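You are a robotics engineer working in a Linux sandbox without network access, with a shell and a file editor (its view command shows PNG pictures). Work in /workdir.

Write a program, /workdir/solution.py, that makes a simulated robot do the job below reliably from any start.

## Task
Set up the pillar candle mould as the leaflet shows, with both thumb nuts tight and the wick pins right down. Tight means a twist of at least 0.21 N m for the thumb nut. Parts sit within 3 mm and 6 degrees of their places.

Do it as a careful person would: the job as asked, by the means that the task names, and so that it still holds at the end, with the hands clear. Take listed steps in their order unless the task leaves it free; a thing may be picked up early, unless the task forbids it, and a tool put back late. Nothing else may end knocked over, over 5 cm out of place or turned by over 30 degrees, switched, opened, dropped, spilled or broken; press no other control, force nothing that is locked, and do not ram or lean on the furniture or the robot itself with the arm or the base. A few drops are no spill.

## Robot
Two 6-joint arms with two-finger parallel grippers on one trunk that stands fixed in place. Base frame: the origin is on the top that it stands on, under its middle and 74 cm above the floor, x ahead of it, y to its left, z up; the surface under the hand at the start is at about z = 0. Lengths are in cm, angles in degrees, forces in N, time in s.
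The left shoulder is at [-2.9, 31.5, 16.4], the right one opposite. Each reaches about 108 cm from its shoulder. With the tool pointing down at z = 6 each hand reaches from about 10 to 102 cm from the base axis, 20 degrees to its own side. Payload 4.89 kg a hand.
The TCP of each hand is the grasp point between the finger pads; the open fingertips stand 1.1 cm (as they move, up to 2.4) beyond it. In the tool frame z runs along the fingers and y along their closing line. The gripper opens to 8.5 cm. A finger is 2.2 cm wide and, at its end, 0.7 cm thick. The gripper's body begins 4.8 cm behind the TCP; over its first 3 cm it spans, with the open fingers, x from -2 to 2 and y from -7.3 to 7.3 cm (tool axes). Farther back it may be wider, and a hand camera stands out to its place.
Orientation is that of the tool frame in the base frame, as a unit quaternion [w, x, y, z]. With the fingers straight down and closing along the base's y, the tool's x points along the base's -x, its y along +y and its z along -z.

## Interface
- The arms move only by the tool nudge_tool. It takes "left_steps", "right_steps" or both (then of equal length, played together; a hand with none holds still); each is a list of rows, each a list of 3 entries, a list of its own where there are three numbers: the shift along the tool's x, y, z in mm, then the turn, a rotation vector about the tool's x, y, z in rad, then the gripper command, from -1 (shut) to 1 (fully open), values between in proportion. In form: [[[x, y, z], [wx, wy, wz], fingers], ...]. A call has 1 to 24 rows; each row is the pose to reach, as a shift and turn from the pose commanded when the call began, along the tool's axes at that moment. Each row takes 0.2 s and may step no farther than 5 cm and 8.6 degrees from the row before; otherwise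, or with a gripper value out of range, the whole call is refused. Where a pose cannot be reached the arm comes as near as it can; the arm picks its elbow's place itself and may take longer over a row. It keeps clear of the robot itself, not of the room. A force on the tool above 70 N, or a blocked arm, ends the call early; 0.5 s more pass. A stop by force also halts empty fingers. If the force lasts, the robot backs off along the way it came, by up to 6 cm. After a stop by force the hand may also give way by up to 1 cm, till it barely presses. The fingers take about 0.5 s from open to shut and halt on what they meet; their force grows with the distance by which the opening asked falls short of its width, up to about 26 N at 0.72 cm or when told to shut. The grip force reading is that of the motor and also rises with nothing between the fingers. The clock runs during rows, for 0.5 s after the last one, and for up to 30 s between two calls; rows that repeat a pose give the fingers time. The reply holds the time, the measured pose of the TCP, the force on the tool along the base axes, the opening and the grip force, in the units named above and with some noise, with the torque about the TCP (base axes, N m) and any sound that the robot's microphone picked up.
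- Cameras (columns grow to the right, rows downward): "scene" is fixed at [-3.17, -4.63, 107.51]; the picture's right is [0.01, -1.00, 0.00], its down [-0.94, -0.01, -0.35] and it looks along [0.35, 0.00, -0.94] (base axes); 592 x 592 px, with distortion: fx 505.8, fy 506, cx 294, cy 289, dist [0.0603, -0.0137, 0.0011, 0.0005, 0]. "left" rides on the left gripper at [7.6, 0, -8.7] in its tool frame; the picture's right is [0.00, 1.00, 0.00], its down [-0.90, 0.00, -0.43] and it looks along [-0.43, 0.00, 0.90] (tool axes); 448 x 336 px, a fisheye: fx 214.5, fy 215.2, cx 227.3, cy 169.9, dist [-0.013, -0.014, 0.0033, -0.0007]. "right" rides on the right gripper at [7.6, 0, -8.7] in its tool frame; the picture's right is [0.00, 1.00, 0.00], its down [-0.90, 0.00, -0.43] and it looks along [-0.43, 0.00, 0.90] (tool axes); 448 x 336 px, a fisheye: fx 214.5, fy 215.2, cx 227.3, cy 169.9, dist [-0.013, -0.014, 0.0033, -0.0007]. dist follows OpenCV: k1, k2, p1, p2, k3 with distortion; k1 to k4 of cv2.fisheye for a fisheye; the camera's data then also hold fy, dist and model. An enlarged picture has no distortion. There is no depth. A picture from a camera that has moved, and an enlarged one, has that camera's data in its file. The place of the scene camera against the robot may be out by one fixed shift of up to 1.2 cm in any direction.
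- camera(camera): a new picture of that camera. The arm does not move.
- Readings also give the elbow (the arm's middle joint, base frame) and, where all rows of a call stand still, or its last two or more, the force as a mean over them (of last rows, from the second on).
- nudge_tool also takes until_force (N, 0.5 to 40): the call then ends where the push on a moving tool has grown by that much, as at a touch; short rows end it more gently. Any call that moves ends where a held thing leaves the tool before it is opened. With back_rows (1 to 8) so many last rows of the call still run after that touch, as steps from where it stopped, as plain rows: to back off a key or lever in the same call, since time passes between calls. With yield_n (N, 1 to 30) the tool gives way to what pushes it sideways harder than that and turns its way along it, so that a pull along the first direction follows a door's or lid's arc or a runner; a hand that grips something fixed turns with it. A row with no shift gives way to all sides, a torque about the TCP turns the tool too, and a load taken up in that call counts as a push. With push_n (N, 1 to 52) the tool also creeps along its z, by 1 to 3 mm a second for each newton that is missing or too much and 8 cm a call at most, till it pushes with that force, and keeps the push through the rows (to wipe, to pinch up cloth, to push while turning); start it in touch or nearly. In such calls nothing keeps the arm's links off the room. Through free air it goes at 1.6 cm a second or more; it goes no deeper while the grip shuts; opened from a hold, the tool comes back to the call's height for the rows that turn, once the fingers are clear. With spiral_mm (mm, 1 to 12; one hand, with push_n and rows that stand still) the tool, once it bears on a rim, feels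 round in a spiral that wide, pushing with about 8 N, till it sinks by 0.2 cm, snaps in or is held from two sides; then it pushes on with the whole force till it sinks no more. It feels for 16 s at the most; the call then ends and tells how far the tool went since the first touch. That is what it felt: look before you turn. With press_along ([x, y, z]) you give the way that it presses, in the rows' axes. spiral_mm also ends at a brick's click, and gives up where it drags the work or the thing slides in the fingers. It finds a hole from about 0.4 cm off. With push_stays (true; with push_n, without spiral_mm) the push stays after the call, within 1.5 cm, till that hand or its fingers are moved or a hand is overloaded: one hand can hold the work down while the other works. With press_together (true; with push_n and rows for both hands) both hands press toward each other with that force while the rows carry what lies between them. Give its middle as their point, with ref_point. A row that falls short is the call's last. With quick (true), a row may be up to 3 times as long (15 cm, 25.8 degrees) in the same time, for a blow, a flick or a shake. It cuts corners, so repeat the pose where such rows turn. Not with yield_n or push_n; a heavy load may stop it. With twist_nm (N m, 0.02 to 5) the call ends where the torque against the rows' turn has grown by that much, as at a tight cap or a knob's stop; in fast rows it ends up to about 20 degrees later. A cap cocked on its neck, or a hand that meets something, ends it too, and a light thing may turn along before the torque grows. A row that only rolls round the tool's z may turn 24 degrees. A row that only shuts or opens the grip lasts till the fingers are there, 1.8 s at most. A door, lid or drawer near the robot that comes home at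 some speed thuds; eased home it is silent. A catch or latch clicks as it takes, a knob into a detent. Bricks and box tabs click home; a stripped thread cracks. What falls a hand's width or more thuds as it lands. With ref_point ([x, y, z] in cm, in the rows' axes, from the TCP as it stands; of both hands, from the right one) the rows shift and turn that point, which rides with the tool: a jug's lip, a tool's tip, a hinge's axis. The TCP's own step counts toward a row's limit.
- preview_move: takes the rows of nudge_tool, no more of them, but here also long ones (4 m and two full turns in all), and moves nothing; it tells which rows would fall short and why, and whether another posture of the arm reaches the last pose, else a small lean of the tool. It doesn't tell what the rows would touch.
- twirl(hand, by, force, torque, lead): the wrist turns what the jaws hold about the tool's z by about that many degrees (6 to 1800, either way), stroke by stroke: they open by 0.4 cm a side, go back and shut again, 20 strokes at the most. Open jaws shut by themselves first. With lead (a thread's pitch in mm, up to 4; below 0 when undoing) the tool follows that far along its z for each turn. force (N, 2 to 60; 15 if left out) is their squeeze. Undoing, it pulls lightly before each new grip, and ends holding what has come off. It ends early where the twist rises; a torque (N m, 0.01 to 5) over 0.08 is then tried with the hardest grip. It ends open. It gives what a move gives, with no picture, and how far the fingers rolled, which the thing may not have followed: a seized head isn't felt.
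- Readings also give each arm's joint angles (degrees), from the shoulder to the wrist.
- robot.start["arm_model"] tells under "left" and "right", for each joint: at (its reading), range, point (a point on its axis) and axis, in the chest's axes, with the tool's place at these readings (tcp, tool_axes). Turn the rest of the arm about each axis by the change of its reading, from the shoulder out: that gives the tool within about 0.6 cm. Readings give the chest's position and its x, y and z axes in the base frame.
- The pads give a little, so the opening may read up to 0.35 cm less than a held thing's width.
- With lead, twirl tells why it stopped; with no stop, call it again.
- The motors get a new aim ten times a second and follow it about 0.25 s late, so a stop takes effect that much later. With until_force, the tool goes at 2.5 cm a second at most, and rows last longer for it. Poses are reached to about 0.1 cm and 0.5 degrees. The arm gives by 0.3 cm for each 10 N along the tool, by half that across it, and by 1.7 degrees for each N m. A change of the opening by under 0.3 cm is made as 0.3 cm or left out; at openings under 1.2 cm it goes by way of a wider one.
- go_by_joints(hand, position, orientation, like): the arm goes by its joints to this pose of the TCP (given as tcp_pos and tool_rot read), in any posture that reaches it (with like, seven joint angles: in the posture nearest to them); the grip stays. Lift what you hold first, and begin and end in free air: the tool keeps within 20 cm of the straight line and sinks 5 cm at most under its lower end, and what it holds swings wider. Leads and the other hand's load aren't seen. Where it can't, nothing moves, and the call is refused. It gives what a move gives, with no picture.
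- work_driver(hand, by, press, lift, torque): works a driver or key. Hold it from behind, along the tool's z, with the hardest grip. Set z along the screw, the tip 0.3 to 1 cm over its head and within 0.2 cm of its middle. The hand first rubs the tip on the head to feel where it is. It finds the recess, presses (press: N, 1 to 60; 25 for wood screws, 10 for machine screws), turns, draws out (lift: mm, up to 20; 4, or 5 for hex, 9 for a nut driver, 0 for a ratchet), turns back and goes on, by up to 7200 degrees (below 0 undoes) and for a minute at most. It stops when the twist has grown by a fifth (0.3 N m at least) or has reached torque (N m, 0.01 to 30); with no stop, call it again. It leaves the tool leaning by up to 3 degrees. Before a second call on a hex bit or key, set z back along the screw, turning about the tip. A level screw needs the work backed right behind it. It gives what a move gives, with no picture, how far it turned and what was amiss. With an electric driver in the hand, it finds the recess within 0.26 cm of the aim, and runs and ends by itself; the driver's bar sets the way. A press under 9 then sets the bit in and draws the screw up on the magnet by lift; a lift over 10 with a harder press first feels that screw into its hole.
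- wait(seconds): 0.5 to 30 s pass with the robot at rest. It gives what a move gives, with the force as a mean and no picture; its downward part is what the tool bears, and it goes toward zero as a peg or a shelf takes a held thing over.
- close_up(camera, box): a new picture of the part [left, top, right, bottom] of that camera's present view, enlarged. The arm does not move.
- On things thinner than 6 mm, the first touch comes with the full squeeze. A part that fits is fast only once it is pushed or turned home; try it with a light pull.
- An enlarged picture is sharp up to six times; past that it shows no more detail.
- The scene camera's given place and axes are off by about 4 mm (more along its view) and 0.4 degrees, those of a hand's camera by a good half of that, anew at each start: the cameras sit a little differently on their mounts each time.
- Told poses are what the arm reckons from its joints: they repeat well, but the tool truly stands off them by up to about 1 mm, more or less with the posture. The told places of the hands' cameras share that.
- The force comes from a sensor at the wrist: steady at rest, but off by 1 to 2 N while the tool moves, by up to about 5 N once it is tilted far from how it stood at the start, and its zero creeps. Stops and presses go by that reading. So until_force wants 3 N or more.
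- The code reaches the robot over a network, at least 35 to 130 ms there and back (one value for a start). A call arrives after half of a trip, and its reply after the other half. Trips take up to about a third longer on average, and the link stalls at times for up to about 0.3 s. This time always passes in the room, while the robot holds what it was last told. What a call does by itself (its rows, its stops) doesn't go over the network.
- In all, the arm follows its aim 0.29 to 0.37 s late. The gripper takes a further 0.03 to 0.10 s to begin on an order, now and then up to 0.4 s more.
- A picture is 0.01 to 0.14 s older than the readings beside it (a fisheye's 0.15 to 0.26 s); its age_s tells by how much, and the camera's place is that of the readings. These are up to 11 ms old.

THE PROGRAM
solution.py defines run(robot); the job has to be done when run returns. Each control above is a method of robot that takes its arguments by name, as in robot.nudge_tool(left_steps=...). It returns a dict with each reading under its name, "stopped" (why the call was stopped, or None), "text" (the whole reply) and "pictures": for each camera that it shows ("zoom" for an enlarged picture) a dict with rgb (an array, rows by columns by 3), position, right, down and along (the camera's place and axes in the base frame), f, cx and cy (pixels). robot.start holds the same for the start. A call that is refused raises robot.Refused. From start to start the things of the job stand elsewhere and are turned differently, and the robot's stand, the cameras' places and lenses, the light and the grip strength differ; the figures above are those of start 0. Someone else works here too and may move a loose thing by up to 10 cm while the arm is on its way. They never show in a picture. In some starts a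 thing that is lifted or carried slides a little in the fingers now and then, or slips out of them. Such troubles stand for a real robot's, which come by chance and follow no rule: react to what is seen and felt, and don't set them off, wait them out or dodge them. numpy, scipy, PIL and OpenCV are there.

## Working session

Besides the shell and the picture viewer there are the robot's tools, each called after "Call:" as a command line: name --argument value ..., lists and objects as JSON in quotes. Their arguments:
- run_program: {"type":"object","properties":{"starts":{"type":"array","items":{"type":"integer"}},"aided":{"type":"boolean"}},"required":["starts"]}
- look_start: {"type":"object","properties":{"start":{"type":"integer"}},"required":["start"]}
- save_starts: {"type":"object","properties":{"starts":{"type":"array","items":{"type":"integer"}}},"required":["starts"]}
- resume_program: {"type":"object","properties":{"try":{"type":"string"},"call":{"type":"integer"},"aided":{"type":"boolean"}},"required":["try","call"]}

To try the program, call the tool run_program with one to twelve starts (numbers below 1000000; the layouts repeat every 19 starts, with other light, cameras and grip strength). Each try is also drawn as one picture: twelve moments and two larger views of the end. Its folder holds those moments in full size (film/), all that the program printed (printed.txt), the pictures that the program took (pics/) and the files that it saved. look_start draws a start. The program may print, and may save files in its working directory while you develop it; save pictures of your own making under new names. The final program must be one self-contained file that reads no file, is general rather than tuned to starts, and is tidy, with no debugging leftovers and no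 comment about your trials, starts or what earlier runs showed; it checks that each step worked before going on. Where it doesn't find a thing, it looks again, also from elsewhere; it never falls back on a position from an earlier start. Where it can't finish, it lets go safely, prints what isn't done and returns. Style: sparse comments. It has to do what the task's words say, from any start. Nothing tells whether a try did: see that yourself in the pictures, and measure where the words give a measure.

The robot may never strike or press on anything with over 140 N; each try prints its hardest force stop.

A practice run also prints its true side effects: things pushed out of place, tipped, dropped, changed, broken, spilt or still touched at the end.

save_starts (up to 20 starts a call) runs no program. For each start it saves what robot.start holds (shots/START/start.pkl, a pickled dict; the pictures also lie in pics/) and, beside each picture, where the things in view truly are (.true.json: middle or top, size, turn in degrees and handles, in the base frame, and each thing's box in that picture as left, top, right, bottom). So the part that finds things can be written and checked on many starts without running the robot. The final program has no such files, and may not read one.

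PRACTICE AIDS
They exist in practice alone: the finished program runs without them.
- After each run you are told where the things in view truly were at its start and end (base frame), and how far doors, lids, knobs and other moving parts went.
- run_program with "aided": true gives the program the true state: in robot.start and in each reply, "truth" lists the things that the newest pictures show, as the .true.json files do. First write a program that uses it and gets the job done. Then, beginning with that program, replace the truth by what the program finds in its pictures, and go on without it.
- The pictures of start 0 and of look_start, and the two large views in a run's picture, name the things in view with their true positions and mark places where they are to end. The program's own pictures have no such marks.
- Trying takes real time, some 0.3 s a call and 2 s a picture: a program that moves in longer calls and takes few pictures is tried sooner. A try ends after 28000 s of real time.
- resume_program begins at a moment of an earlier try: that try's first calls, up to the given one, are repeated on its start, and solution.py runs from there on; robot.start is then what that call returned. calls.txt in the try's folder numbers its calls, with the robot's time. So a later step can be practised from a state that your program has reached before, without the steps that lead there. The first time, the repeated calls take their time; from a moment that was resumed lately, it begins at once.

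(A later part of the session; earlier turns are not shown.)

```bash
cd /workdir/dev; cat p3_vision.py p4_parts.py
```

```text
# ---------------------------------------------------------------- pictures

class View:
    """A picture, its camera, and the solids (pose, hull) known to block its sight."""

    def __init__(self, picture, mount, blinds=()):
        self.picture, self.mount, self.blinds = picture, mount, list(blinds)
        axes = np.c_[picture["right"], picture["down"], picture["along"]]
        self.told = pose(picture["position"], Rotation.from_matrix(axes).as_matrix())
        self.rgb = np.asarray(picture["rgb"])
        self.f = picture["f"]
        self.tone = np.log(cv2.GaussianBlur(self.rgb.astype(np.float32), (0, 0), 0.8) + 25)

    @property
    def camera(self):
        return self.told @ self.mount

    def lens(self, q):
        return lens(self.picture, q)

    def project(self, points):
        return self.lens(apply(inv(self.camera), points))

    def inside(self, uv, margin=4):
        h, w = self.rgb.shape[:2]
        return ((uv > margin) & (uv < [w - 1 - margin, h - 1 - margin])).all(axis=-1)

    def clear(self, points, blinds=()):
        """Which of these points are in the picture with nothing known in front."""
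        ok = self.inside(self.project(points))
        for T, hull in [*self.blinds, *blinds]:
            if ok.any():
                back = inv(T)
                ok[ok] = ~hull.hides(apply(back, points[ok]), apply(back, self.camera[:3, 3]), 0.04)
        return ok

    def edges(self, uv, normal, reach, keep=6):
        """Offsets and strengths of the best edges along each normal."""
        s = np.arange(-reach - 2, reach + 3, dtype=np.float32)
        lines = []
        for side in (-2.0, 0.0, 2.0):
            at = uv + side * normal[:, ::-1] * [1, -1]
            grid = (at[:, None] + s[None, :, None] * normal[:, None]).astype(np.float32)
            lines.append(cv2.remap(self.tone, grid, None, cv2.INTER_LINEAR,
                                   borderMode=cv2.BORDER_REPLICATE))
        mean = sum(lines) / 3
        g = norm(mean[:, 2:] - mean[:, :-2], axis=2) / 2
        cross = norm(lines[2] - lines[0], axis=2)[:, 2:-2] / 4
        a, b, c = g[:, :-2], g[:, 1:-1], g[:, 2:]
        sharp = np.clip(b - 1.5 * cross, 0, None)
        strength = np.where((b > a) & (b >= c), sharp ** 2 / (sharp ** 2 + EDGE ** 2), 0)
        offset = s[2:-2] + np.clip(0.5 * (a - c) / (a - 2 * b + c - 1e-9), -0.5, 0.5)
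        best = np.argsort(-strength, axis=1)[:, :keep]
        return np.take_along_axis(offset, best, 1), np.take_along_axis(strength, best, 1)


EDGE = 0.025


def lens(picture, q):
    """Pixels of points given in the camera's frame."""
    if picture.get("model") == "fisheye":
        r = np.hypot(q[..., 0], q[..., 1]) + 1e-9
        t = np.arctan2(r, q[..., 2]).clip(0, 1.5)
        k = picture["dist"]
        scale = t * (1 + k[0] * t ** 2 + k[1] * t ** 4 + k[2] * t ** 6 + k[3] * t ** 8) / r
    else:
        scale = 1 / np.maximum(q[..., 2], 1e-3)
    focal = [picture["f"], picture.get("fy", picture["f"])]
    return q[..., :2] * scale[..., None] * focal + [picture["cx"], picture["cy"]]


def stitch(tiles, f=520.0):
    """One wide picture from enlarged ones that were taken from the same place."""
    spans = np.array([[-t["cx"], -t["cy"], t["rgb"].shape[1] - t["cx"], t["rgb"].shape[0] - t["cy"]]
                      for t in tiles]) / np.array([[t["f"]] for t in tiles])
    low, high = spans[:, :2].min(0).clip(-1.15), spans[:, 2:].max(0).clip(None, 1.15)
    size = tuple(int(n) for n in (high - low) * f)
    cx, cy = -low * f
    total, cover = np.zeros((size[1], size[0], 3), np.float32), np.zeros(size[::-1], np.float32)
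    for t in tiles:
        k = f / t["f"]
        M = np.array([[k, 0, cx - k * t["cx"]], [0, k, cy - k * t["cy"]]])
        ramps = [np.minimum(np.arange(n), np.arange(n)[::-1]).clip(0, 40) for n in t["rgb"].shape[:2]]
        weight = cv2.warpAffine(np.outer(*ramps).astype(np.float32), M, size)
        total += weight[..., None] * cv2.warpAffine(np.asarray(t["rgb"], np.float32), M, size,
                                                    borderMode=cv2.BORDER_REPLICATE)
        cover += weight
    rgb = (total / (cover[..., None] + 1e-6)).round().astype(np.uint8)
    return dict(tiles[len(tiles) // 2], rgb=rgb, f=f, cx=cx, cy=cy, valid=cover > 0)


def trace(shape, T, view, reach, blinds=()):
    """Look for the edges of a shape at pose T: per sample, how its pixel moves across the edge
    with the shape's pose and with the camera's mount, and the edges that lie near."""
    camera = view.camera
    rows = shape.seen(apply(inv(T), camera[:3, 3]))
    rows = rows[view.clear(apply(T, rows[:, :3]), blinds)]
    if len(rows) < 4:
        return None
    world = apply(T, rows[:, :3])
    q = apply(inv(camera), world)
    uv = view.lens(q)
    slope = np.stack([(view.lens(q + 0.01 * e) - uv) / 0.01 for e in (X, Y, Z)], axis=2)
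    tangent = np.einsum("nij,nj->ni", slope, rows[:, 3:6] @ (camera[:3, :3].T @ T[:3, :3]).T)
    scale = view.f / norm(q, axis=1)
    normal = unit(tangent[:, ::-1] * [1, -1])
    pull = np.einsum("ni,nij->nj", normal, slope)
    outward = pull @ camera[:3, :3].T
    pixels = int(np.clip(reach * np.median(scale), 3, 45))
    offset, strength = view.edges(uv, normal, pixels)
    return dict(rows=rows, uv=uv, normal=normal, offset=offset, strength=strength, pixels=pixels,
                weight=rows[:, 13] * np.minimum(1, norm(tangent, axis=1) / scale),
                by_pose=np.c_[outward, np.cross(world - T[:3, 3], outward)],
                by_mount=-np.c_[pull, np.cross(q, pull)])


def agreement(miss, strength, width=1.2):
    return (strength * np.exp(-0.5 * (miss / width) ** 2)).max(axis=-1)


def settle(J, traces, spread, moved, chains=24):
    """The step that best lays the samples on edges, under a prior of this spread.
    Several chains start from different guesses, as parallel edges give false optima."""
    offset, strength, weight = stack(traces, "offset", "strength", "weight")
    width, lean = np.mean([t["pixels"] for t in traces]), moved / spread
    J = (J * spread).astype(np.float32)
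    offset, strength = offset.astype(np.float32), strength.astype(np.float32)
    d = np.random.default_rng(0).normal(size=(chains, len(spread))) * width / 1.5
    d /= np.maximum(np.sqrt((J ** 2).mean(0)), width / 1.5) * np.sqrt(len(spread) / 3)
    d[:2] = 0
    first = np.full(chains, max(1.5, width / 4))
    first[0] = max(1.5, width / 2)
    trust = 60 / max(weight.sum(), 60)
    for k in np.linspace(1, 0, 12):
        sigma = (first ** k * 0.9 ** (1 - k)).astype(np.float32)[:, None, None]
        miss = offset - (d.astype(np.float32) @ J.T)[:, :, None]
        near = strength * np.exp(-0.5 * (miss / sigma) ** 2)
        near /= near.sum(2, keepdims=True) + 0.1
        w = near.sum(2) * weight * trust / sigma[:, 0] ** 2
        b = ((near * offset).sum(2) * weight * trust / sigma[:, 0] ** 2) @ J - lean
        A = (w[:, None] * J.T) @ J + np.eye(len(spread))
        d = np.linalg.solve(A, b[:, :, None])[:, :, 0]
    gain = agreement(offset - (d @ J.T)[:, :, None], strength) @ weight * trust
    return d[np.argmax(gain - 0.25 * ((d + lean) ** 2).sum(1))] * spread


def stack(traces, *keys):
    return [np.concatenate([t[k] for t in traces]) for k in keys]


def fit(shape, T, views, spread, reaches=(0.6, 0.25, 0.1), blinds=(), axes=np.eye(3), pivot=None):
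    """Fit a shape's pose to the edges in these views. spread is the doubt of the guess T: three
    shifts along the given axes and three turns about them at the pivot. Gives the pose and a score."""
    spread = np.maximum(np.r_[spread[:3], np.radians(spread[3:])], 1e-5)
    frame, moved = np.kron(np.eye(2), axes), np.zeros(6)
    if pivot is not None:
        frame[:3, 3:] = np.cross(axes.T, T[:3, 3] - pivot).T
    for reach in reaches:
        traces = [t for t in (trace(shape, T, v, reach, blinds) for v in views) if t]
        if not traces:
            return T, 0.0
        d = settle(stack(traces, "by_pose")[0] @ frame, traces, spread, moved)
        T, moved = about(T, twist(frame @ d)), moved + d
    return T, score(shape, T, views, blinds)


def fit_mount(shape, T, views, blinds):
    """Fit a shape that stands on the table together with the mount that these views share."""
    spread = np.r_[0.5, 0.5, 0.03, np.radians([0.1, 0.1, 1.5]), 0.3, 0.3, 0.3, np.radians([0.3] * 3)]
    mount, moved = views[0].mount, np.zeros(12)
    for reach in (0.8, 0.5, 0.25, 0.1, 0.1):
        traces = [t for t in (trace(shape, T, v, reach, blinds) for v in views) if t]
        if not traces:
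            break
        d = settle(np.hstack(stack(traces, "by_pose", "by_mount")), traces, spread, moved)
        T, mount, moved = about(T, twist(d[:6])), mount @ twist(d[6:]), moved + d
        for view in views:
            view.mount = mount
    return T, mount, min(score(shape, T, [v], blinds) for v in views)


def score(shape, T, views, blinds=(), slack=0.0):
    """The share of the shape's visible edges that the pictures bear out.
    Each picture may be off by slack pixels."""
    traces = [t for t in (trace(shape, T, v, 0, blinds) for v in views) if t]
    shifts = np.unique(slack * np.mgrid[-1:1.1:0.5, -1:1.1:0.5].reshape(2, -1).T, axis=0)
    borne = [max(agreement(t["offset"] - (t["normal"] @ s)[:, None], t["strength"]) @ t["weight"] for s in shifts)
             for t in traces]
    return float(sum(borne) / (sum(t["weight"].sum() for t in traces) + 3))


# ---------------------------------------------------------------- the things

CIRCLE = polygon(ROUND)
MOULDS = [("round", ROUND, 2.5, 6.6), ("hexagonal", 6, 2.3, 0.0), ("square", 4, 2.2, -6.6)]
COLOURS = {"round": (214, 15, 0.42, False), "hexagonal": (25, 8, 0.52, False), "square": (127, 28, 0.27, False)}
STUDS = (-11.6, 11.6)
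BOARD, PLATE, RECESS, FLANGE, TUBE, BAR, NUT, PIN, STUD = 1.4, 1.6, 0.4, 0.5, 8.5, 0.8, 1.6, 11.2, 12.4
SHANK = 9.43    # the length of a pin under its head
RIM = PLATE - RECESS + FLANGE + TUBE


class Thing:
    """A thing of known shape. Its origin is the middle of its foot, and z its upright axis."""

    def __init__(self, name, shape, fold, margin=0.25, more=(), width=None, low=None, flips=False,
                 tilts=(), floors=(0, BOARD), colour=None, flat=False, distant=None):
        self.name, self.shape, self.fold, self.flips = name, shape, fold, flips
        self.distant = distant or shape     # how it looks from afar
        self.solids = [(h, margin) for h in shape.hulls] + list(more)      # with the room to leave
        self.bounds = Hull(np.vstack([h.points for h, _ in self.solids]))
        self.width = width      # across the grip
        self.low = low          # the height on it that the fingertips come down to
        self.tilts = tilts      # how it may lie when it doesn't stand
        self.floors = floors    # heights that it may rest on
        self.colour = colour    # hue, its tolerance, least saturation, whether it glares
        self.flat = flat        # other things may lie on it
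        self.twins = [turn(Z, 360 * k / fold) for k in range(fold)]
        if flips:
            self.twins += [shift(z=2 * self.bounds.centre[2]) @ turn(Y, 180) @ S for S in self.twins]
        self.pose = None
        self.last = None        # where it was when it went missing
        self.seat = None        # its pose on the base, once it is there

    @property
    def middle(self):
        return apply(self.pose, self.bounds.centre)

    @property
    def kind(self):
        return self.name.split()[-1]

    @property
    def corners(self):
        return self.bounds.centre + self.bounds.half * list(product((-1, 1), repeat=3))

    def lose(self):
        self.last, self.pose, self.seat = self.middle, None, None

    def resting(self, T, floor):
        """T lowered or raised till the thing touches this height."""
        return shift(z=floor - apply(T, self.bounds.points)[:, 2].min()) @ T

    def level(self, T):
        """T put exactly flat if it is nearly so, else None."""
        axes = [Z, -Z]
        if 90 in self.tilts and self.kind != "nut":
            axes += [T[2, :3] * [1, 1, 0]] if self.fold == ROUND else [S[:3, 1] for S in self.twins]
        up = min(axes, key=lambda a: angle(a, T[2, :3]))
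        if np.radians(angle(up, T[2, :3])) * 2 * self.bounds.half.max() > 0.65:
            return None
        centre = pose(self.bounds.centre)
        T = about(T @ centre, align(T[:3, :3] @ up, Z)) @ inv(centre)
        floors = [self.resting(T, floor) for floor in self.floors]
        return next((P for P in floors if abs(P[2, 3] - T[2, 3]) < 0.45), T)

    def twin(self, T, like):
        """Of the poses that look the same as T, the one that is turned most like the other."""
        return max((T @ S for S in self.twins), key=lambda P: np.trace(P[:3, :3].T @ like[:3, :3]))

    def alike(self, A, B, distance, degrees):
        """Whether two poses of it are the same within these bounds."""
        off = norm(apply(A, self.bounds.centre) - apply(B, self.bounds.centre))
        return off < distance and apart(self.twin(A, B), B)[1] < degrees + 5 * (self.fold == ROUND)


def make_base():
    outline = oblong(26.86, 8.88, 0.7)
    shape = Shape(0.3).loft(outline, [(0.07, 0, 0.5), (0.07, PLATE - 0.07, 0.5), (0, PLATE, 1)])
    plate = shape.hulls.pop()
    for _, sides, r, x in MOULDS:
        profile = [(r + 0.145, PLATE, 1), (r + 0.045, PLATE - 0.1, 1), (r + 0.045, PLATE - RECESS, 1)]
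        shape.loft(polygon(sides), profile, (x, 0), (Z, Z), solid=False)
    for x in STUDS:
        shape.loft(CIRCLE, [(0.28, PLATE + 0.6, 0), (0.28, STUD - 0.3, 0), (0.2, STUD, 1)], (x, 0))
    return Thing("mould base", shape, 1, 0.3, [(plate, 0.05)], floors=[0], flat=True)


def make_seal(name, sides, r):
    outline = polygon(sides)
    shape = Shape(0.15).loft(outline, [(r, 0, 0.5), (r, 0.42, 1)])
    shape.loft(outline, [(r - 0.24, 0.42, 0.5), (r - 0.24, 1.44, 1), (r - 0.44, 1.76, 1)], ends=(Z, Z))
    shape.hole(CIRCLE, 0.7, 1.76)
    return Thing(name + " seal", shape, sides, width=2 * r - 0.48, low=0.65,
                 tilts=(24, 180), colour=COLOURS[name])


def make_tube(name, sides, r):
    outline = polygon(sides)
    near, far = [Shape(0.21).loft(outline, [(r + blur, 0, 1), (r + blur, TUBE, 1)], sides=0.5)
                 .hole(outline, r - 0.17 - blur, TUBE).hole(outline, r - 0.17 - blur, 0, up=-1)
                 for blur in (0, 0.06)]
    return Thing(name + " tube", near, sides, width=2 * r, low=5.4, flips=True, tilts=[90], distant=far)


def make_bar():
    shape = Shape(0.2).loft(oblong(25.6, 2.0, 0.4), [(0, 0, 0.7), (0, BAR - 0.08, 0.7), (-0.08, BAR, 1)])
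    for x, wide, narrow in [(x, 0.5, 0.36) for x in STUDS] + [(m[3], 0.34, 0.2) for m in MOULDS]:
        shape.loft(CIRCLE, [(wide, BAR, 3), (narrow, BAR - 0.14, 0)], (x, 0), (Z, Z), solid=False)
    return Thing("clamp bar", shape, 2, 0.1, width=2.0, low=0.12, flips=True,
                 tilts=[90], floors=(0, BOARD, 2.6))


def make_nut():
    shape = Shape(0.1).loft(CIRCLE, [(0.8, 0, 0.5), (0.8, 0.55, 0)], sides=0)
    shape.loft(polygon(12), [(1.355, 0.55, 1), (1.355, NUT - 0.08, 1), (1.275, NUT, 1)])
    return Thing("thumb nut", shape.hole(CIRCLE, 0.375, NUT), 12, width=2.71, low=0.45,
                 tilts=(45, 90, 180), colour=(46, 11, 0.42, True))


def make_pin():
    shape = Shape(0.1).loft(CIRCLE, [(0.15, 0, 0), (0.15, SHANK, 0)], sides=0.5)
    shape.loft(CIRCLE, [(0.7, SHANK, 1), (0.7, 10.97, 1), (0.51, PIN, 1)])
    return Thing("wick pin", shape, ROUND, width=1.4, low=9.75,
                 tilts=[87], floors=(0, 1.5), colour=(1, 11, 0.42, False))


def make_board():
    return Shape(1.0).loft(oblong(28, 24, 1.2), [(0, 0, 0.5), (0, BOARD, 1)])


def make_tube_board():
    return Thing("tube board", make_board(), 2, 0.06, floors=[0], flat=True)


def make_clamp_board():
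    shape = make_board().loft(oblong(17.6, 3, 0.1), [(0, BOARD, 0), (0, 4.9, 1)], (1.9, -7.45), sides=0)
    blocks = [(box((x - 0.6, x + 0.6), (5.4, 10.6), (0, 2.55)), 0.06) for x in (-9, 9)]
    return Thing("clamp board", shape, 1, 0.1, blocks, floors=[0], flat=True)


def make_leaflet():
    shape = Shape(1.0).loft(lambda x: np.array([[x, -21], [9.65, -21], [9.65, 21], [x, 21]]),
                            [(-9.65, 0, 1), (4.3, 26.5, 1)])
    return Thing("leaflet", shape, 1, 0.6, floors=[0])


def make_basket():
    shape = Shape(1.0).loft(oblong(22, 29, 1.5), [(0, 0, 0.5), (0, 9, 1)])
    return Thing("basket", shape, 2, 0.45, [(box((-8.5, 8.5), (-12, 12), (9, 13.5)), 0.45)], floors=[0])
```

```bash
cd /workdir/dev; cat p5_motion.py p6_find.py
```

```text
# ---------------------------------------------------------------- moving

class Mishap(Exception):
    """A step went wrong in a way that another attempt may mend."""


PICTURE = (448, 336)
BALL = unit([p for p in product((-1, 0, 1), repeat=3) if any(p)]) * 1.08
FIXTURES = [(np.eye(4), box((-50, 150), (-150, 150), (-10, 0)), 0.06),      # table
            (np.eye(4), box((72, 80), (-150, 150), (0, 150)), 1.0),         # wall
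            (np.eye(4), box((-12, 6.8), (-4, 4), (0, 12)), 0.8),            # camera stand
            (np.eye(4), box((-30, 0.5), (-2, 2), (0, 150)), 0.8)]


def between(A, B, step=1.0):
    """Poses along the straight way from A to B, without A."""
    distance, degrees = apart(A, B)
    d = untwist(inv(A) @ B)
    count = int(max(distance, degrees / 3) / step) + 1
    return [A @ twist(d * k / count) for k in range(1, count + 1)]


def beads(links):
    """Balls (centre, radius) that cover these links."""
    return np.vstack([np.c_[np.linspace(a, b, round(norm(b - a) / 4) + 2),
                            np.full(round(norm(b - a) / 4) + 2, r)] for a, b, r in links])


def separation(hull, frames, halves):
    """A lower bound of the distance from a hull to each box (frame, half sizes)."""
    axes, centres = frames[:, :3, :3], frames[:, :3, 3]
    reach = (np.abs(hull.normals @ axes) * halves[:, None]).sum(2)
    local = (hull.points - centres[:, None]) @ axes
    return np.maximum((centres @ hull.normals.T + hull.offsets - reach).max(1),
                      (np.maximum(local.min(1), -local.max(1)) - halves).max(1))


class Arm:
    def __init__(self, robot, side):
        self.robot, self.side = robot, side
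        self.linkage = Linkage(robot.start, side)
        self.mount = np.eye(4)      # the hand camera's true pose in its told one
        self.lens = robot.start["pictures"][side]
        self.eye = inv(self.read(robot.start).tool) @ View(self.lens, self.mount).told
        self.opening = OPEN
        self.load = None            # the thing that is held
        self.grip = None            # its pose in the tool frame
        self.calibrated = self.parked = False

    def read(self, reply):
        w, *v = reply[self.side + "_tool_rot"]
        self.tool = pose(reply[self.side + "_tcp_pos"], Rotation.from_quat([*v, w]).as_matrix())
        self.q = np.delete(reply[self.side + "_joint angles"], 2)
        self.gap = reply[self.side + "_finger_gap"]
        self.force = np.array(reply[self.side + "_contact_force"])
        self.stopped, self.text = reply["stopped"], reply["text"]
        return self

    def take_in(self, reply):
        """Read a reply, and see that what should be in the hand still is."""
        self.read(reply)
        if self.load:
            self.load.pose = self.tool @ self.grip
            if self.gap < self.load.width * 0.3:
                thing, self.load = self.load, None
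                thing.lose()
                raise Mishap(f"the {thing.name} is not in the hand")

    def hand(self, gap=None):
        gap = max(self.gap, self.opening) if gap is None else gap
        return hand(round(float(np.clip(gap, 0, OPEN)), 1))

    def solids(self):
        links = self.linkage.chain(self.q)[1]
        return ([(np.eye(4), Hull(np.vstack([a + r * BALL, b + r * BALL])), 2.0) for a, b, r in links]
                + [(self.tool, h, 2.0) for h in self.hand()])

    def clearance(self, path, solids, gap=None, load=None, extra=0.0):
        """The least room that the arm, with a load (thing, grip), has along these tool poses.
        It counts in each solid's margins beyond the one that is needed: below zero is too near."""
        joints = [self.linkage.joints(T) for T in path]
        if any(q is None for q in joints):
            return -np.inf
        pieces = [(np.eye(4), h) for h in self.hand(gap)] + ([(load[1], load[0].bounds)] if load else [])
        frames = np.array(path)[:, None] @ np.array([T @ pose(h.centre) for T, h in pieces])
        halves = np.array([h.half for _, h in pieces])
        least, balls = 3.0, []
        for q, boxes in zip(joints[::-2], frames[::-2]):
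            links = self.linkage.chain(q)[1]
            own = beads([links[0], (*links[1][:2], 6.5), links[2], links[4]])
            local = (own[:, :3] - boxes[:, None, :3, 3]) @ boxes[:, :3, :3]
            room = norm(np.maximum(np.abs(local) - halves[:, None], 0), axis=2) - own[:, 3]
            least = min(least, room.min() / 1.5 - 1)
            balls.append(beads(links[1:]))
        balls = np.vstack(balls)
        frames, halves = frames.reshape(-1, 4, 4), np.tile(halves, (len(path), 1))
        for T, hull, margin in solids:
            back = inv(T)
            points = apply(back, balls[:, :3])
            near = hull.at_least(points) - balls[:, 3] < 3
            if near.any():
                room = (np.maximum(hull.distance(points[near]), hull.at_least(points[near])) - balls[near, 3]).min()
                least = min(least, room / max(margin, 0.6) - 1)
            near = hull.at_least(apply(back, frames[:, :3, 3])) - norm(halves, axis=1) < 4 * margin + extra
            if near.any():
                room = separation(hull, back @ frames[near], halves[near]).min()
                least = min(least, (room - extra) / margin - 1)
        return least

    def swings(self, A, B):
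        """Two ways from A to B: on a straight line, and as the joints would go."""
        a, b = self.linkage.joints(A), self.linkage.joints(B)
        count = int(max(apart(A, B)[0], np.abs(a - b).max() / 1.5)) + 1
        shares = np.arange(1, count + 1) / count
        curved = [self.linkage.chain(a + k * (b - a))[0] for k in shares]
        return [pose(A[:3, 3] + k * (B - A)[:3, 3], T[:3, :3]) for k, T in zip(shares, curved)], curved

    def play(self, rows, **options):
        """Send the tool through these poses, one to a row."""
        fingers = float(np.clip(2 * self.opening / OPEN - 1, -1, 1))
        for i in range(0, len(rows), 24):
            steps = [untwist(inv(self.tool) @ T) for T in rows[i:i + 24]]
            steps = [[(d[:3] * 10).tolist(), d[3:].tolist(), fingers] for d in steps]
            self.take_in(self.robot.nudge_tool(**{self.side + "_steps": steps}, **options))
            if self.stopped:
                break
        return self.stopped

    def follow(self, path, pace=3.5):
        """Go along a fine path, starting and ending gently."""
        rows, last, stride = [], self.tool, 1.0
        for i, T in enumerate(path):
            ahead = apart(last, path[i + 1]) if i + 1 < len(path) else (np.inf, 0)
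            if max(ahead[0], ahead[1] / 2) > min(stride, pace, 1 + 0.5 * (len(path) - i)):
                rows.append(T)
                last, stride = T, stride + 1.0
        if self.play(rows):
            raise Mishap(f"the {self.side} arm {self.stopped}")

    def go(self, T, pace=3.5):
        self.follow(between(self.tool, T), pace)

    def feel(self, T, force=6.0, step=0.25):
        """Go slowly toward T; tells whether something was touched."""
        return bool(self.play(between(self.tool, T, step), until_force=force))

    def press(self, direction, force, rows=6, **options):
        along = (self.tool[:3, :3].T @ direction).tolist()
        self.play([self.tool] * rows, push_n=force, press_along=along, **options)

    def fingers(self, opening):
        self.opening = min(opening, OPEN)
        self.play([self.tool] * 2)

    def rest(self):
        self.take_in(self.robot.wait(seconds=0.5))

    def tiles(self, low, high, size):
        """One view of this part of the picture, made of enlarged squares."""
        spots = [np.linspace(a, b - size, int(np.ceil((b - a - size) / (0.86 * size))) + 1) if b - a > size
                 else [np.clip((a + b - size) / 2, 0, n - size)] for a, b, n in zip(low, high, PICTURE)]
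        boxes = [[int(x), int(y), int(x) + size, int(y) + size] for y in spots[1] for x in spots[0]]
        zooms = [self.robot.close_up(camera=self.side, box=b)["pictures"]["zoom"] for b in boxes]
        return View(stitch(zooms) if len(zooms) > 1 else zooms[0], self.mount,
                    [(self.tool, h) for h in self.hand(self.gap)[:-2]])

    def panorama(self):
        self.rest()
        view = self.tiles((10, 0), (438, 290), 160)
        view.blinds += [(T, hull) for T, hull, _ in self.solids()[:3]]
        if self.load:
            view.blinds += [(self.load.pose, hull) for hull in self.load.shape.hulls]
        return view

    def look(self, thing, T, border=0.8):
        """An enlarged view of a thing that is expected at pose T."""
        corners = thing.corners + border * np.sign(thing.corners - thing.bounds.centre)
        points = np.vstack([np.linspace(a, b, 5) for a, b in product(corners, corners)])
        uv = lens(self.lens, apply(inv(self.tool @ self.eye @ self.mount) @ T, points))
        low, high = [end.clip((20, 0), (428, 290)) for end in (uv.min(0), uv.max(0))]
        return self.tiles(low, high, int(np.clip(max(high - low) + 1, 80, 170)))


# ---------------------------------------------------------------- finding

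class Sketch:
    """A wide view boiled down to where edges of each direction, and each hue, are near."""

    SHRINK, WAYS = 2, 12

    def __init__(self, view):
        self.view = view
        gx, gy = [cv2.Sobel(view.tone, -1, *d, scale=1 / 8) for d in ((1, 0), (0, 1))]
        way = (gx * gx - gy * gy).sum(2) + 2j * (gx * gy).sum(2)
        way = cv2.GaussianBlur(np.dstack([way.real, way.imag]), (0, 0), 1.5)
        size, way = norm(way, axis=2), np.arctan2(way[..., 1], way[..., 0])
        strength = size / (size + (0.8 * EDGE) ** 2)
        height, width = size.shape
        uv = np.mgrid[:height:8, :width:8][::-1].reshape(2, -1).T
        rays = np.c_[(uv - [view.picture["cx"], view.picture["cy"]]) / view.f, np.ones(len(uv))]
        free = view.clear(apply(view.camera, 25 * rays)).reshape(-1, len(range(0, width, 8)))
        free = cv2.erode(free.astype(np.uint8), np.ones((3, 3)))
        self.free = self.small(np.kron(free, np.ones((8, 8)))[:height, :width] * view.picture.get("valid", 1))
        layers = []
        for k in range(self.WAYS):
            layer = strength * np.maximum(np.cos(way - 2 * np.pi * k / self.WAYS), 0) ** 2
            layer = cv2.dilate(self.small(layer), cv2.getStructuringElement(cv2.MORPH_ELLIPSE, (5, 5)))
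            layers.append(cv2.GaussianBlur(layer, (0, 0), 1.2))
        busy = cv2.blur(np.mean(layers, axis=0), (15, 15))
        self.layers = ((np.array(layers) - busy) * self.free).astype(np.float16)
        self.hsv = cv2.cvtColor(self.small(view.rgb / 255), cv2.COLOR_RGB2HSV)

    def small(self, image):
        return cv2.resize(image.astype(np.float32), None, fx=1 / self.SHRINK, fy=1 / self.SHRINK,
                          interpolation=cv2.INTER_AREA)

    def cells(self, points):
        uv = self.view.project(points) / self.SHRINK + 0.25
        return (uv[..., 1].clip(0, self.free.shape[0] - 1).astype(int),
                uv[..., 0].clip(0, self.free.shape[1] - 1).astype(int))

    def tinted(self, colour):
        hue, tolerance, saturation, shiny = colour
        off = np.abs((self.hsv[..., 0] - hue + 180) % 360 - 180)
        mask = (off < tolerance) & (self.hsv[..., 1] > saturation) & (self.hsv[..., 2] > 0.15)
        if shiny:
            mask |= (self.hsv[..., 2] > 0.95) & (self.hsv[..., 1] < saturation)
        mask = cv2.morphologyEx(mask.astype(np.float32), cv2.MORPH_OPEN, np.ones((2, 2)))
        return cv2.dilate(mask, np.ones((7, 7))) * self.free

    def support(self, shape, T, offsets, count=48):
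        """For the shape at T shifted by each small offset: the edges found, and the share in sight."""
        rows = shape.seen(apply(inv(T), self.view.camera[:3, 3]), shape.sparse)
        if not len(rows):
            return np.zeros((2, len(offsets)))
        total = np.cumsum(rows[:, 13])
        rows = rows[np.searchsorted(total, (np.arange(count) + 0.5) / count * total[-1])]
        points = apply(T, rows[:, :3])
        du, dv = (self.view.project(points + 0.01 * rows[:, 3:6] @ T[:3, :3].T) - self.view.project(points)).T
        ways = np.round(np.arctan2(du, -dv) / np.pi * self.WAYS).astype(int) % self.WAYS
        v, u = self.cells(points + offsets[:, None])
        return np.array([self.layers[ways, v, u].mean(1, dtype=float), self.free[v, u].mean(1)])


def stances(thing, tilt):
    """Poses with the middle over the origin that cover the ways to rest with this tilt."""
    if tilt % 180 == 0:
        yaws, rolls = np.arange(0, 360 / thing.fold, min(20, 50 / norm(thing.bounds.half[:2]))), [0]
    elif tilt < 80:
        yaws, rolls = range(0, 360, 45), np.arange(0, 360 / thing.fold, 30)
    else:
        yaws, rolls = np.arange(0, 180 if thing.flips else 360, min(20, 50 / norm(thing.bounds.half))), [0]
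    for yaw, roll, floor in product(yaws, rolls, thing.floors):
        yield thing.resting(turn(Z, yaw) @ turn(X, tilt) @ turn(Z, roll) @ pose(-thing.bounds.centre), floor)


def candidates(thing, sketches, grid, tilt, count):
    """The likeliest poses of a thing whose middle is over one of these points."""
    masks = [s.tinted(thing.colour) for s in sketches] if thing.colour else None
    found = []
    for T in stances(thing, tilt):
        spots = grid
        if masks:
            cells = [s.cells(grid + apply(T, thing.solids[-1][0].centre)) for s in sketches]
            hits = sum(m[c] for m, c in zip(masks, cells))
            spots = grid[hits > 0.55 * sum(s.free[c] for s, c in zip(sketches, cells))]
        blocks = np.floor(spots[:, :2] / 14) @ [1, 100]
        for block in np.unique(blocks):
            near = spots[blocks == block]
            centre = near.mean(0)
            edges, sight = sum(s.support(thing.distant, pose(centre) @ T, near - centre) for s in sketches)
            merit = edges / (sight + 0.5)
            for _ in range(3):
                k = np.argmax(merit)
                found.append((merit[k], pose(near[k]) @ T))
                merit[norm(near - near[k], axis=1) < 2.5] = -1
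    chosen = []
    for merit, T in sorted(found, key=lambda f: -f[0]):
        if merit > 0.12 and len(chosen) < count and not any(thing.alike(T, P, 1.2, 14) for P in chosen):
            chosen.append(T)
    return chosen


def sight(thing, T, view, blinds):
    """The share of a thing at pose T that is in plain view."""
    return view.clear(apply(T, thing.shape.sparse[::5, :3]), blinds).mean()


def refine(thing, T, views, blinds):
    """Fit a rough pose to the wide views that show it best; gives the score and the pose."""
    def worth(view):
        return sight(thing, T, view, blinds) / norm(view.camera[:3, 3] - T[:3, 3])

    views, shape = sorted(views, key=worth)[-3:], thing.distant
    spread = (0.5, 0.5, 0.5, 7, 7, 8) if thing.width else (0.5, 0.5, 0.1, 0.1, 0.1, 3)
    T, quality = fit(shape, T, views, spread, (0.8, 0.4, 0.15), blinds)
    if quality > 0.3:
        T, quality = fit(shape, T, views, spread, (0.4, 0.15), blinds)
    flat = thing.level(T)
    if flat is not None and quality > 0.3:
        T, quality = fit(shape, flat, views, (0.3, 0.3, 0.1, 0, 0, 4), (0.25, 0.15), blinds)
    seen = sum(sight(thing, T, view, blinds) for view in views)
    return score(shape, T, views, blinds, slack=1.5) * min(1, 0.4 + 0.4 * seen), T


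def spot(thing, sketches, area, others, count=1):
    """Likely (score, pose) for so many things of this sort in the area (x0, x1, y0, y1)."""
    grid = np.mgrid[area[0]:area[1]:0.6, area[2]:area[3]:0.6, :1].reshape(3, -1).T
    for t in others:
        for hull in t.shape.hulls if not t.flat else ():
            level = apply(t.pose, hull.centre)[2] * Z if t.width else Z
            grid = grid[hull.distance(apply(inv(t.pose), grid + level)) > 0.4]
    views = [s.view for s in sketches]
    blinds = [(t.pose, h) for t in others for h in t.shape.hulls if not t.flat]
    found = []
    for tilt in (0, *thing.tilts):
        handicap = 0.12 if tilt == 180 else 0.02 if tilt else 0
        for T in candidates(thing, sketches, grid, tilt, count + (2 if thing.colour else 6)):
            quality, T = refine(thing, T, views, blinds)
            found.append((quality - handicap, T))
    return found
```

```bash
cd /workdir/dev; cat p7_bench.py
```

```text
# ---------------------------------------------------------------- the bench

TABLE = (6, 58, -66, 66)
AREAS = {"mould base": (16, 48, -22, 26), "leaflet": (48, 70, -18, 18), "basket": (48, 72, 26, 58),
         "tube board": (22, 46, 10, 50), "clamp board": (22, 46, -48, -6),
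         "left": (8, 56, 0, 64), "right": (8, 56, -64, 10)}
# The first four on the left keep that arm's shoulder from sweeping over the table.
LOOKOUTS = {"left": [(38, 2, 0), (36, 13, 90), (30, 14, 135), (48, 11, 60), (38, 32, 0), (32, 40, 140)],
            "right": [(38, -28, 0), (32, -16, -90), (30, -30, -140), (36, -2, 0), (40, -42, -60)]}
PARKS = {"left": [(30, 60, 34), (32, 44, 34), (42, 26, 40)], "right": [(32, -44, 34), (38, -34, 38)]}
SURE = 0.42     # the score from which a thing counts as seen


class Bench:
    """What stands where, and the ways to move and look among it."""

    def __init__(self, robot):
        self.robot = robot
        self.arms = self.left, self.right = Arm(robot, "left"), Arm(robot, "right")
        self.arm = self.left        # the one at work
        self.base, self.bar = make_base(), make_bar()
        self.seals = [make_seal(*m[:3]) for m in MOULDS]
        self.tubes = [make_tube(*m[:3]) for m in MOULDS]
        self.nuts = [make_nut() for _ in STUDS]
        self.pins = [make_pin() for _ in MOULDS]
        self.parts = [*self.seals, *self.tubes, self.bar, *self.nuts, *self.pins]
        self.boards = [make_tube_board(), make_clamp_board()]
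        self.props = [make_leaflet(), make_basket(), *self.boards]

    @property
    def idle(self):
        return self.right if self.arm is self.left else self.left

    def known(self, *but):
        return [t for t in (self.base, *self.parts, *self.props)
                if t.pose is not None and t not in but and t is not self.arm.load]

    def loose(self, *but):
        return [t for t in self.known(*but) if t.width and t.seat is None]

    def blinds(self, *but):
        held = [self.arm.load] if self.arm.load not in (None, *but) else []
        return [(t.pose, h) for t in self.known(*but) + held for h, _ in t.solids]

    def solids(self, *but):
        things = [(t.pose, h, margin if t.seat is None else 0.05)
                  for t in self.known(*but) for h, margin in t.solids]
        return FIXTURES + things + self.idle.solids()

    def put_at(self, thing, T):
        """Note a thing's pose; what is seated goes with the base."""
        thing.pose = T
        if thing is self.base:
            for t in self.parts:
                if t.seat is not None:
                    t.pose = T @ t.seat

    def route(self, A, B, load=None):
        """A free way between two tool poses with a load (thing, grip), as low as may be."""
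        arm, solids = self.arm, self.solids(load and load[0])

        def room(path, extra=0.0):
            return arm.clearance(path, solids, load and load[0].width, load, extra)

        def rise(T, level):
            outward, need = unit((T[:3, 3] - arm.linkage.shoulder) * [1, 1, 0]), min(0, room([T]) - 0.1)
            for step in (0 * Z, -6 * T[:3, 2], 6 * outward, -12 * T[:3, 2], 12 * outward):
                P = pose(step) @ T
                leg = [T] + between(T, P) + between(P, shift(z=max(0, level - P[2, 3])) @ P)
                if room(leg[-1:]) >= 0 and room(leg) >= need:
                    return leg

        if room([B]) < -0.5 or arm.linkage.joints(A) is None:
            return None
        for lift in (0, 2, 4, 7, 10, 14, 19, 25):
            up, down = [rise(T, min(A[2, 3], B[2, 3]) + lift) for T in (A, B)]
            if up and down:
                extra = 0.8 if lift < 14 else 0.2
                for across in arm.swings(up[-1], down[-1]):
                    if room(across, extra) >= 0:
                        return up + across + down[::-1]
        return None

    def travel(self, *choices):
        """Go to the first of these poses that there is a way to; tells whether there was."""
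        for B in choices:
            path = self.route(self.arm.tool, B, self.arm.load and (self.arm.load, self.arm.grip))
            if path is not None:
                self.arm.parked = False
                self.arm.follow(path, 2.5 if self.arm.load else 4.0)
                return True
        return False

    def reach(self, *choices):
        if not self.travel(*choices):
            raise Mishap(f"no free way for the {self.arm.side} arm")

    def park(self):
        if not self.arm.parked:
            self.arm.opening = OPEN
            self.reach(*[upright(at) for at in PARKS[self.arm.side]])
            self.arm.parked = True

    def use(self, arm):
        """Make room for this arm to work."""
        if arm is not self.arm:
            self.park()
            self.arm = arm
        if not arm.calibrated and self.base.pose is not None:
            self.calibrate()

    def calibrate(self):
        """Find how the hand camera sits, from views of the base with the wrist rolled."""
        arm, base, views = self.arm, self.base, []
        at = np.r_[base.pose[:2, 3].clip((24, -12), (38, 10)), 24]
        for yaw in (0, 100, -100):
            self.reach(upright(at, yaw * arm.linkage.sign))
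            arm.rest()
            views.append(arm.look(base, base.pose))
        T, mount, quality = fit_mount(base.shape, base.pose, views, self.blinds(base))
        if quality < 0.35:
            base.lose()
            raise Mishap("the base isn't where it was")
        self.put_at(base, T)
        arm.mount, arm.calibrated = mount, True

    def watch(self, thing, spread, reaches=(0.6, 0.25, 0.1), axes=np.eye(3)):
        """Look at a thing where it is expected; gives its pose and the score of the fit."""
        view = self.arm.look(thing, thing.pose, reaches[0] + 0.2)
        return fit(thing.shape, thing.pose, [view], spread, reaches, self.blinds(thing), axes)

    def update(self, thing, doubt=0.4):
        """Take a closer look at a thing that rests somewhere."""
        flat = thing.level(thing.pose)
        spin = 12 * doubt if thing.bounds.half.max() < 8 else 3 * doubt
        if flat is not None:
            self.put_at(thing, flat)
            spin *= thing.fold != ROUND or abs(flat[2, 2]) < 0.5
            T, quality = self.watch(thing, (doubt, doubt, 0.12, 0.1, 0.1, spin))
        else:
            spread = (doubt, doubt, doubt, spin, spin, spin * (thing.fold != ROUND))
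            T, quality = self.watch(thing, spread, axes=thing.pose[:3, :3])
        if quality < SURE:
            thing.lose()
            raise Mishap(f"the {thing.name} isn't where it was")
        self.put_at(thing, T)

    def review(self, thing):
        """See that the things round this one haven't been moved."""
        view = self.arm.panorama()
        near = [t for t in self.loose(thing) if norm(t.middle - thing.middle) < 20]
        gone = [t for t in near if sight(t, t.pose, view, self.blinds(t)) > 0.7 and
                fit(t.shape, t.pose, [view], (0.3, 0.3, 0.2, 2, 2, 3), (0.5, 0.2), self.blinds(t))[1] < 0.27]
        for t in gone:
            t.lose()
        if gone:
            raise Mishap(f"the {gone[0].name} isn't where it was")

    def glance(self, lookouts, height=33):
        """Wide views from those of these (x, y, yaw) that the arm can get to."""
        if not self.arm.load:
            self.arm.opening = OPEN
        return [Sketch(self.arm.panorama()) for x, y, yaw in lookouts
                if self.travel(upright((x, y, height), yaw))]

    def identify(self, things, sketches, area=None):
        """Give these things the poses that the views bear out best, each to one thing only."""
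        finds = []
        for name in dict.fromkeys(t.name for t in things if t.pose is None and sketches):
            same = [t for t in things if t.name == name and t.pose is None]
            where = area or AREAS.get(name, AREAS[self.arm.side])
            finds += [(*f, t) for f in spot(same[0], sketches, where, self.known(), len(same)) for t in same]
        for quality, T, thing in sorted(finds, key=lambda f: -f[0]):
            middle = apply(T, thing.bounds.centre)
            taken = thing.width and any(h.distance(apply(inv(t.pose), middle)) < 0.3
                                        for t in self.known() if t.width for h in t.shape.hulls)
            if thing.pose is None and quality > SURE and not taken:
                self.put_at(thing, T)

    def survey(self):
        """Look over this arm's side of the table."""
        arm, lookouts = self.arm, LOOKOUTS[self.arm.side]
        parts = self.parts[:6] if arm is self.left else self.parts[6:]
        sketches = self.glance(lookouts[:3])
        self.identify([self.base], sketches)
        self.use(arm)
        for sketch in sketches:
            sketch.view.mount = arm.mount
        if arm is self.left:
            sketches += self.glance(lookouts[3:4])
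        self.identify(self.props, sketches)
        self.identify(parts, sketches)
        if any(t.pose is None for t in (self.base, *parts)):
            self.identify([self.base, *parts], sketches + self.glance(lookouts[len(sketches):]))

    def search(self, thing):
        """Look for a thing round where it was, and then all over the table."""
        arm, sketches = self.arm, []
        if thing.last is not None:
            x, y = thing.last[:2]
            out = thing.last[:2] - arm.linkage.shoulder[:2]
            at = np.minimum(arm.linkage.shoulder[:2] + unit(out) * max(norm(out), 29), (46, 58))
            sketches = self.glance([(*at, yaw * arm.linkage.sign) for yaw in (0, 120, -110)], 26)
            self.identify([thing], sketches, (max(x - 15, 6), min(x + 15, 64), y - 15, y + 15))
        for lookouts in LOOKOUTS[arm.side][:3], LOOKOUTS[arm.side][3:]:
            if thing.pose is None:
                sketches += self.glance(lookouts)
                self.identify([thing], sketches, TABLE)
```

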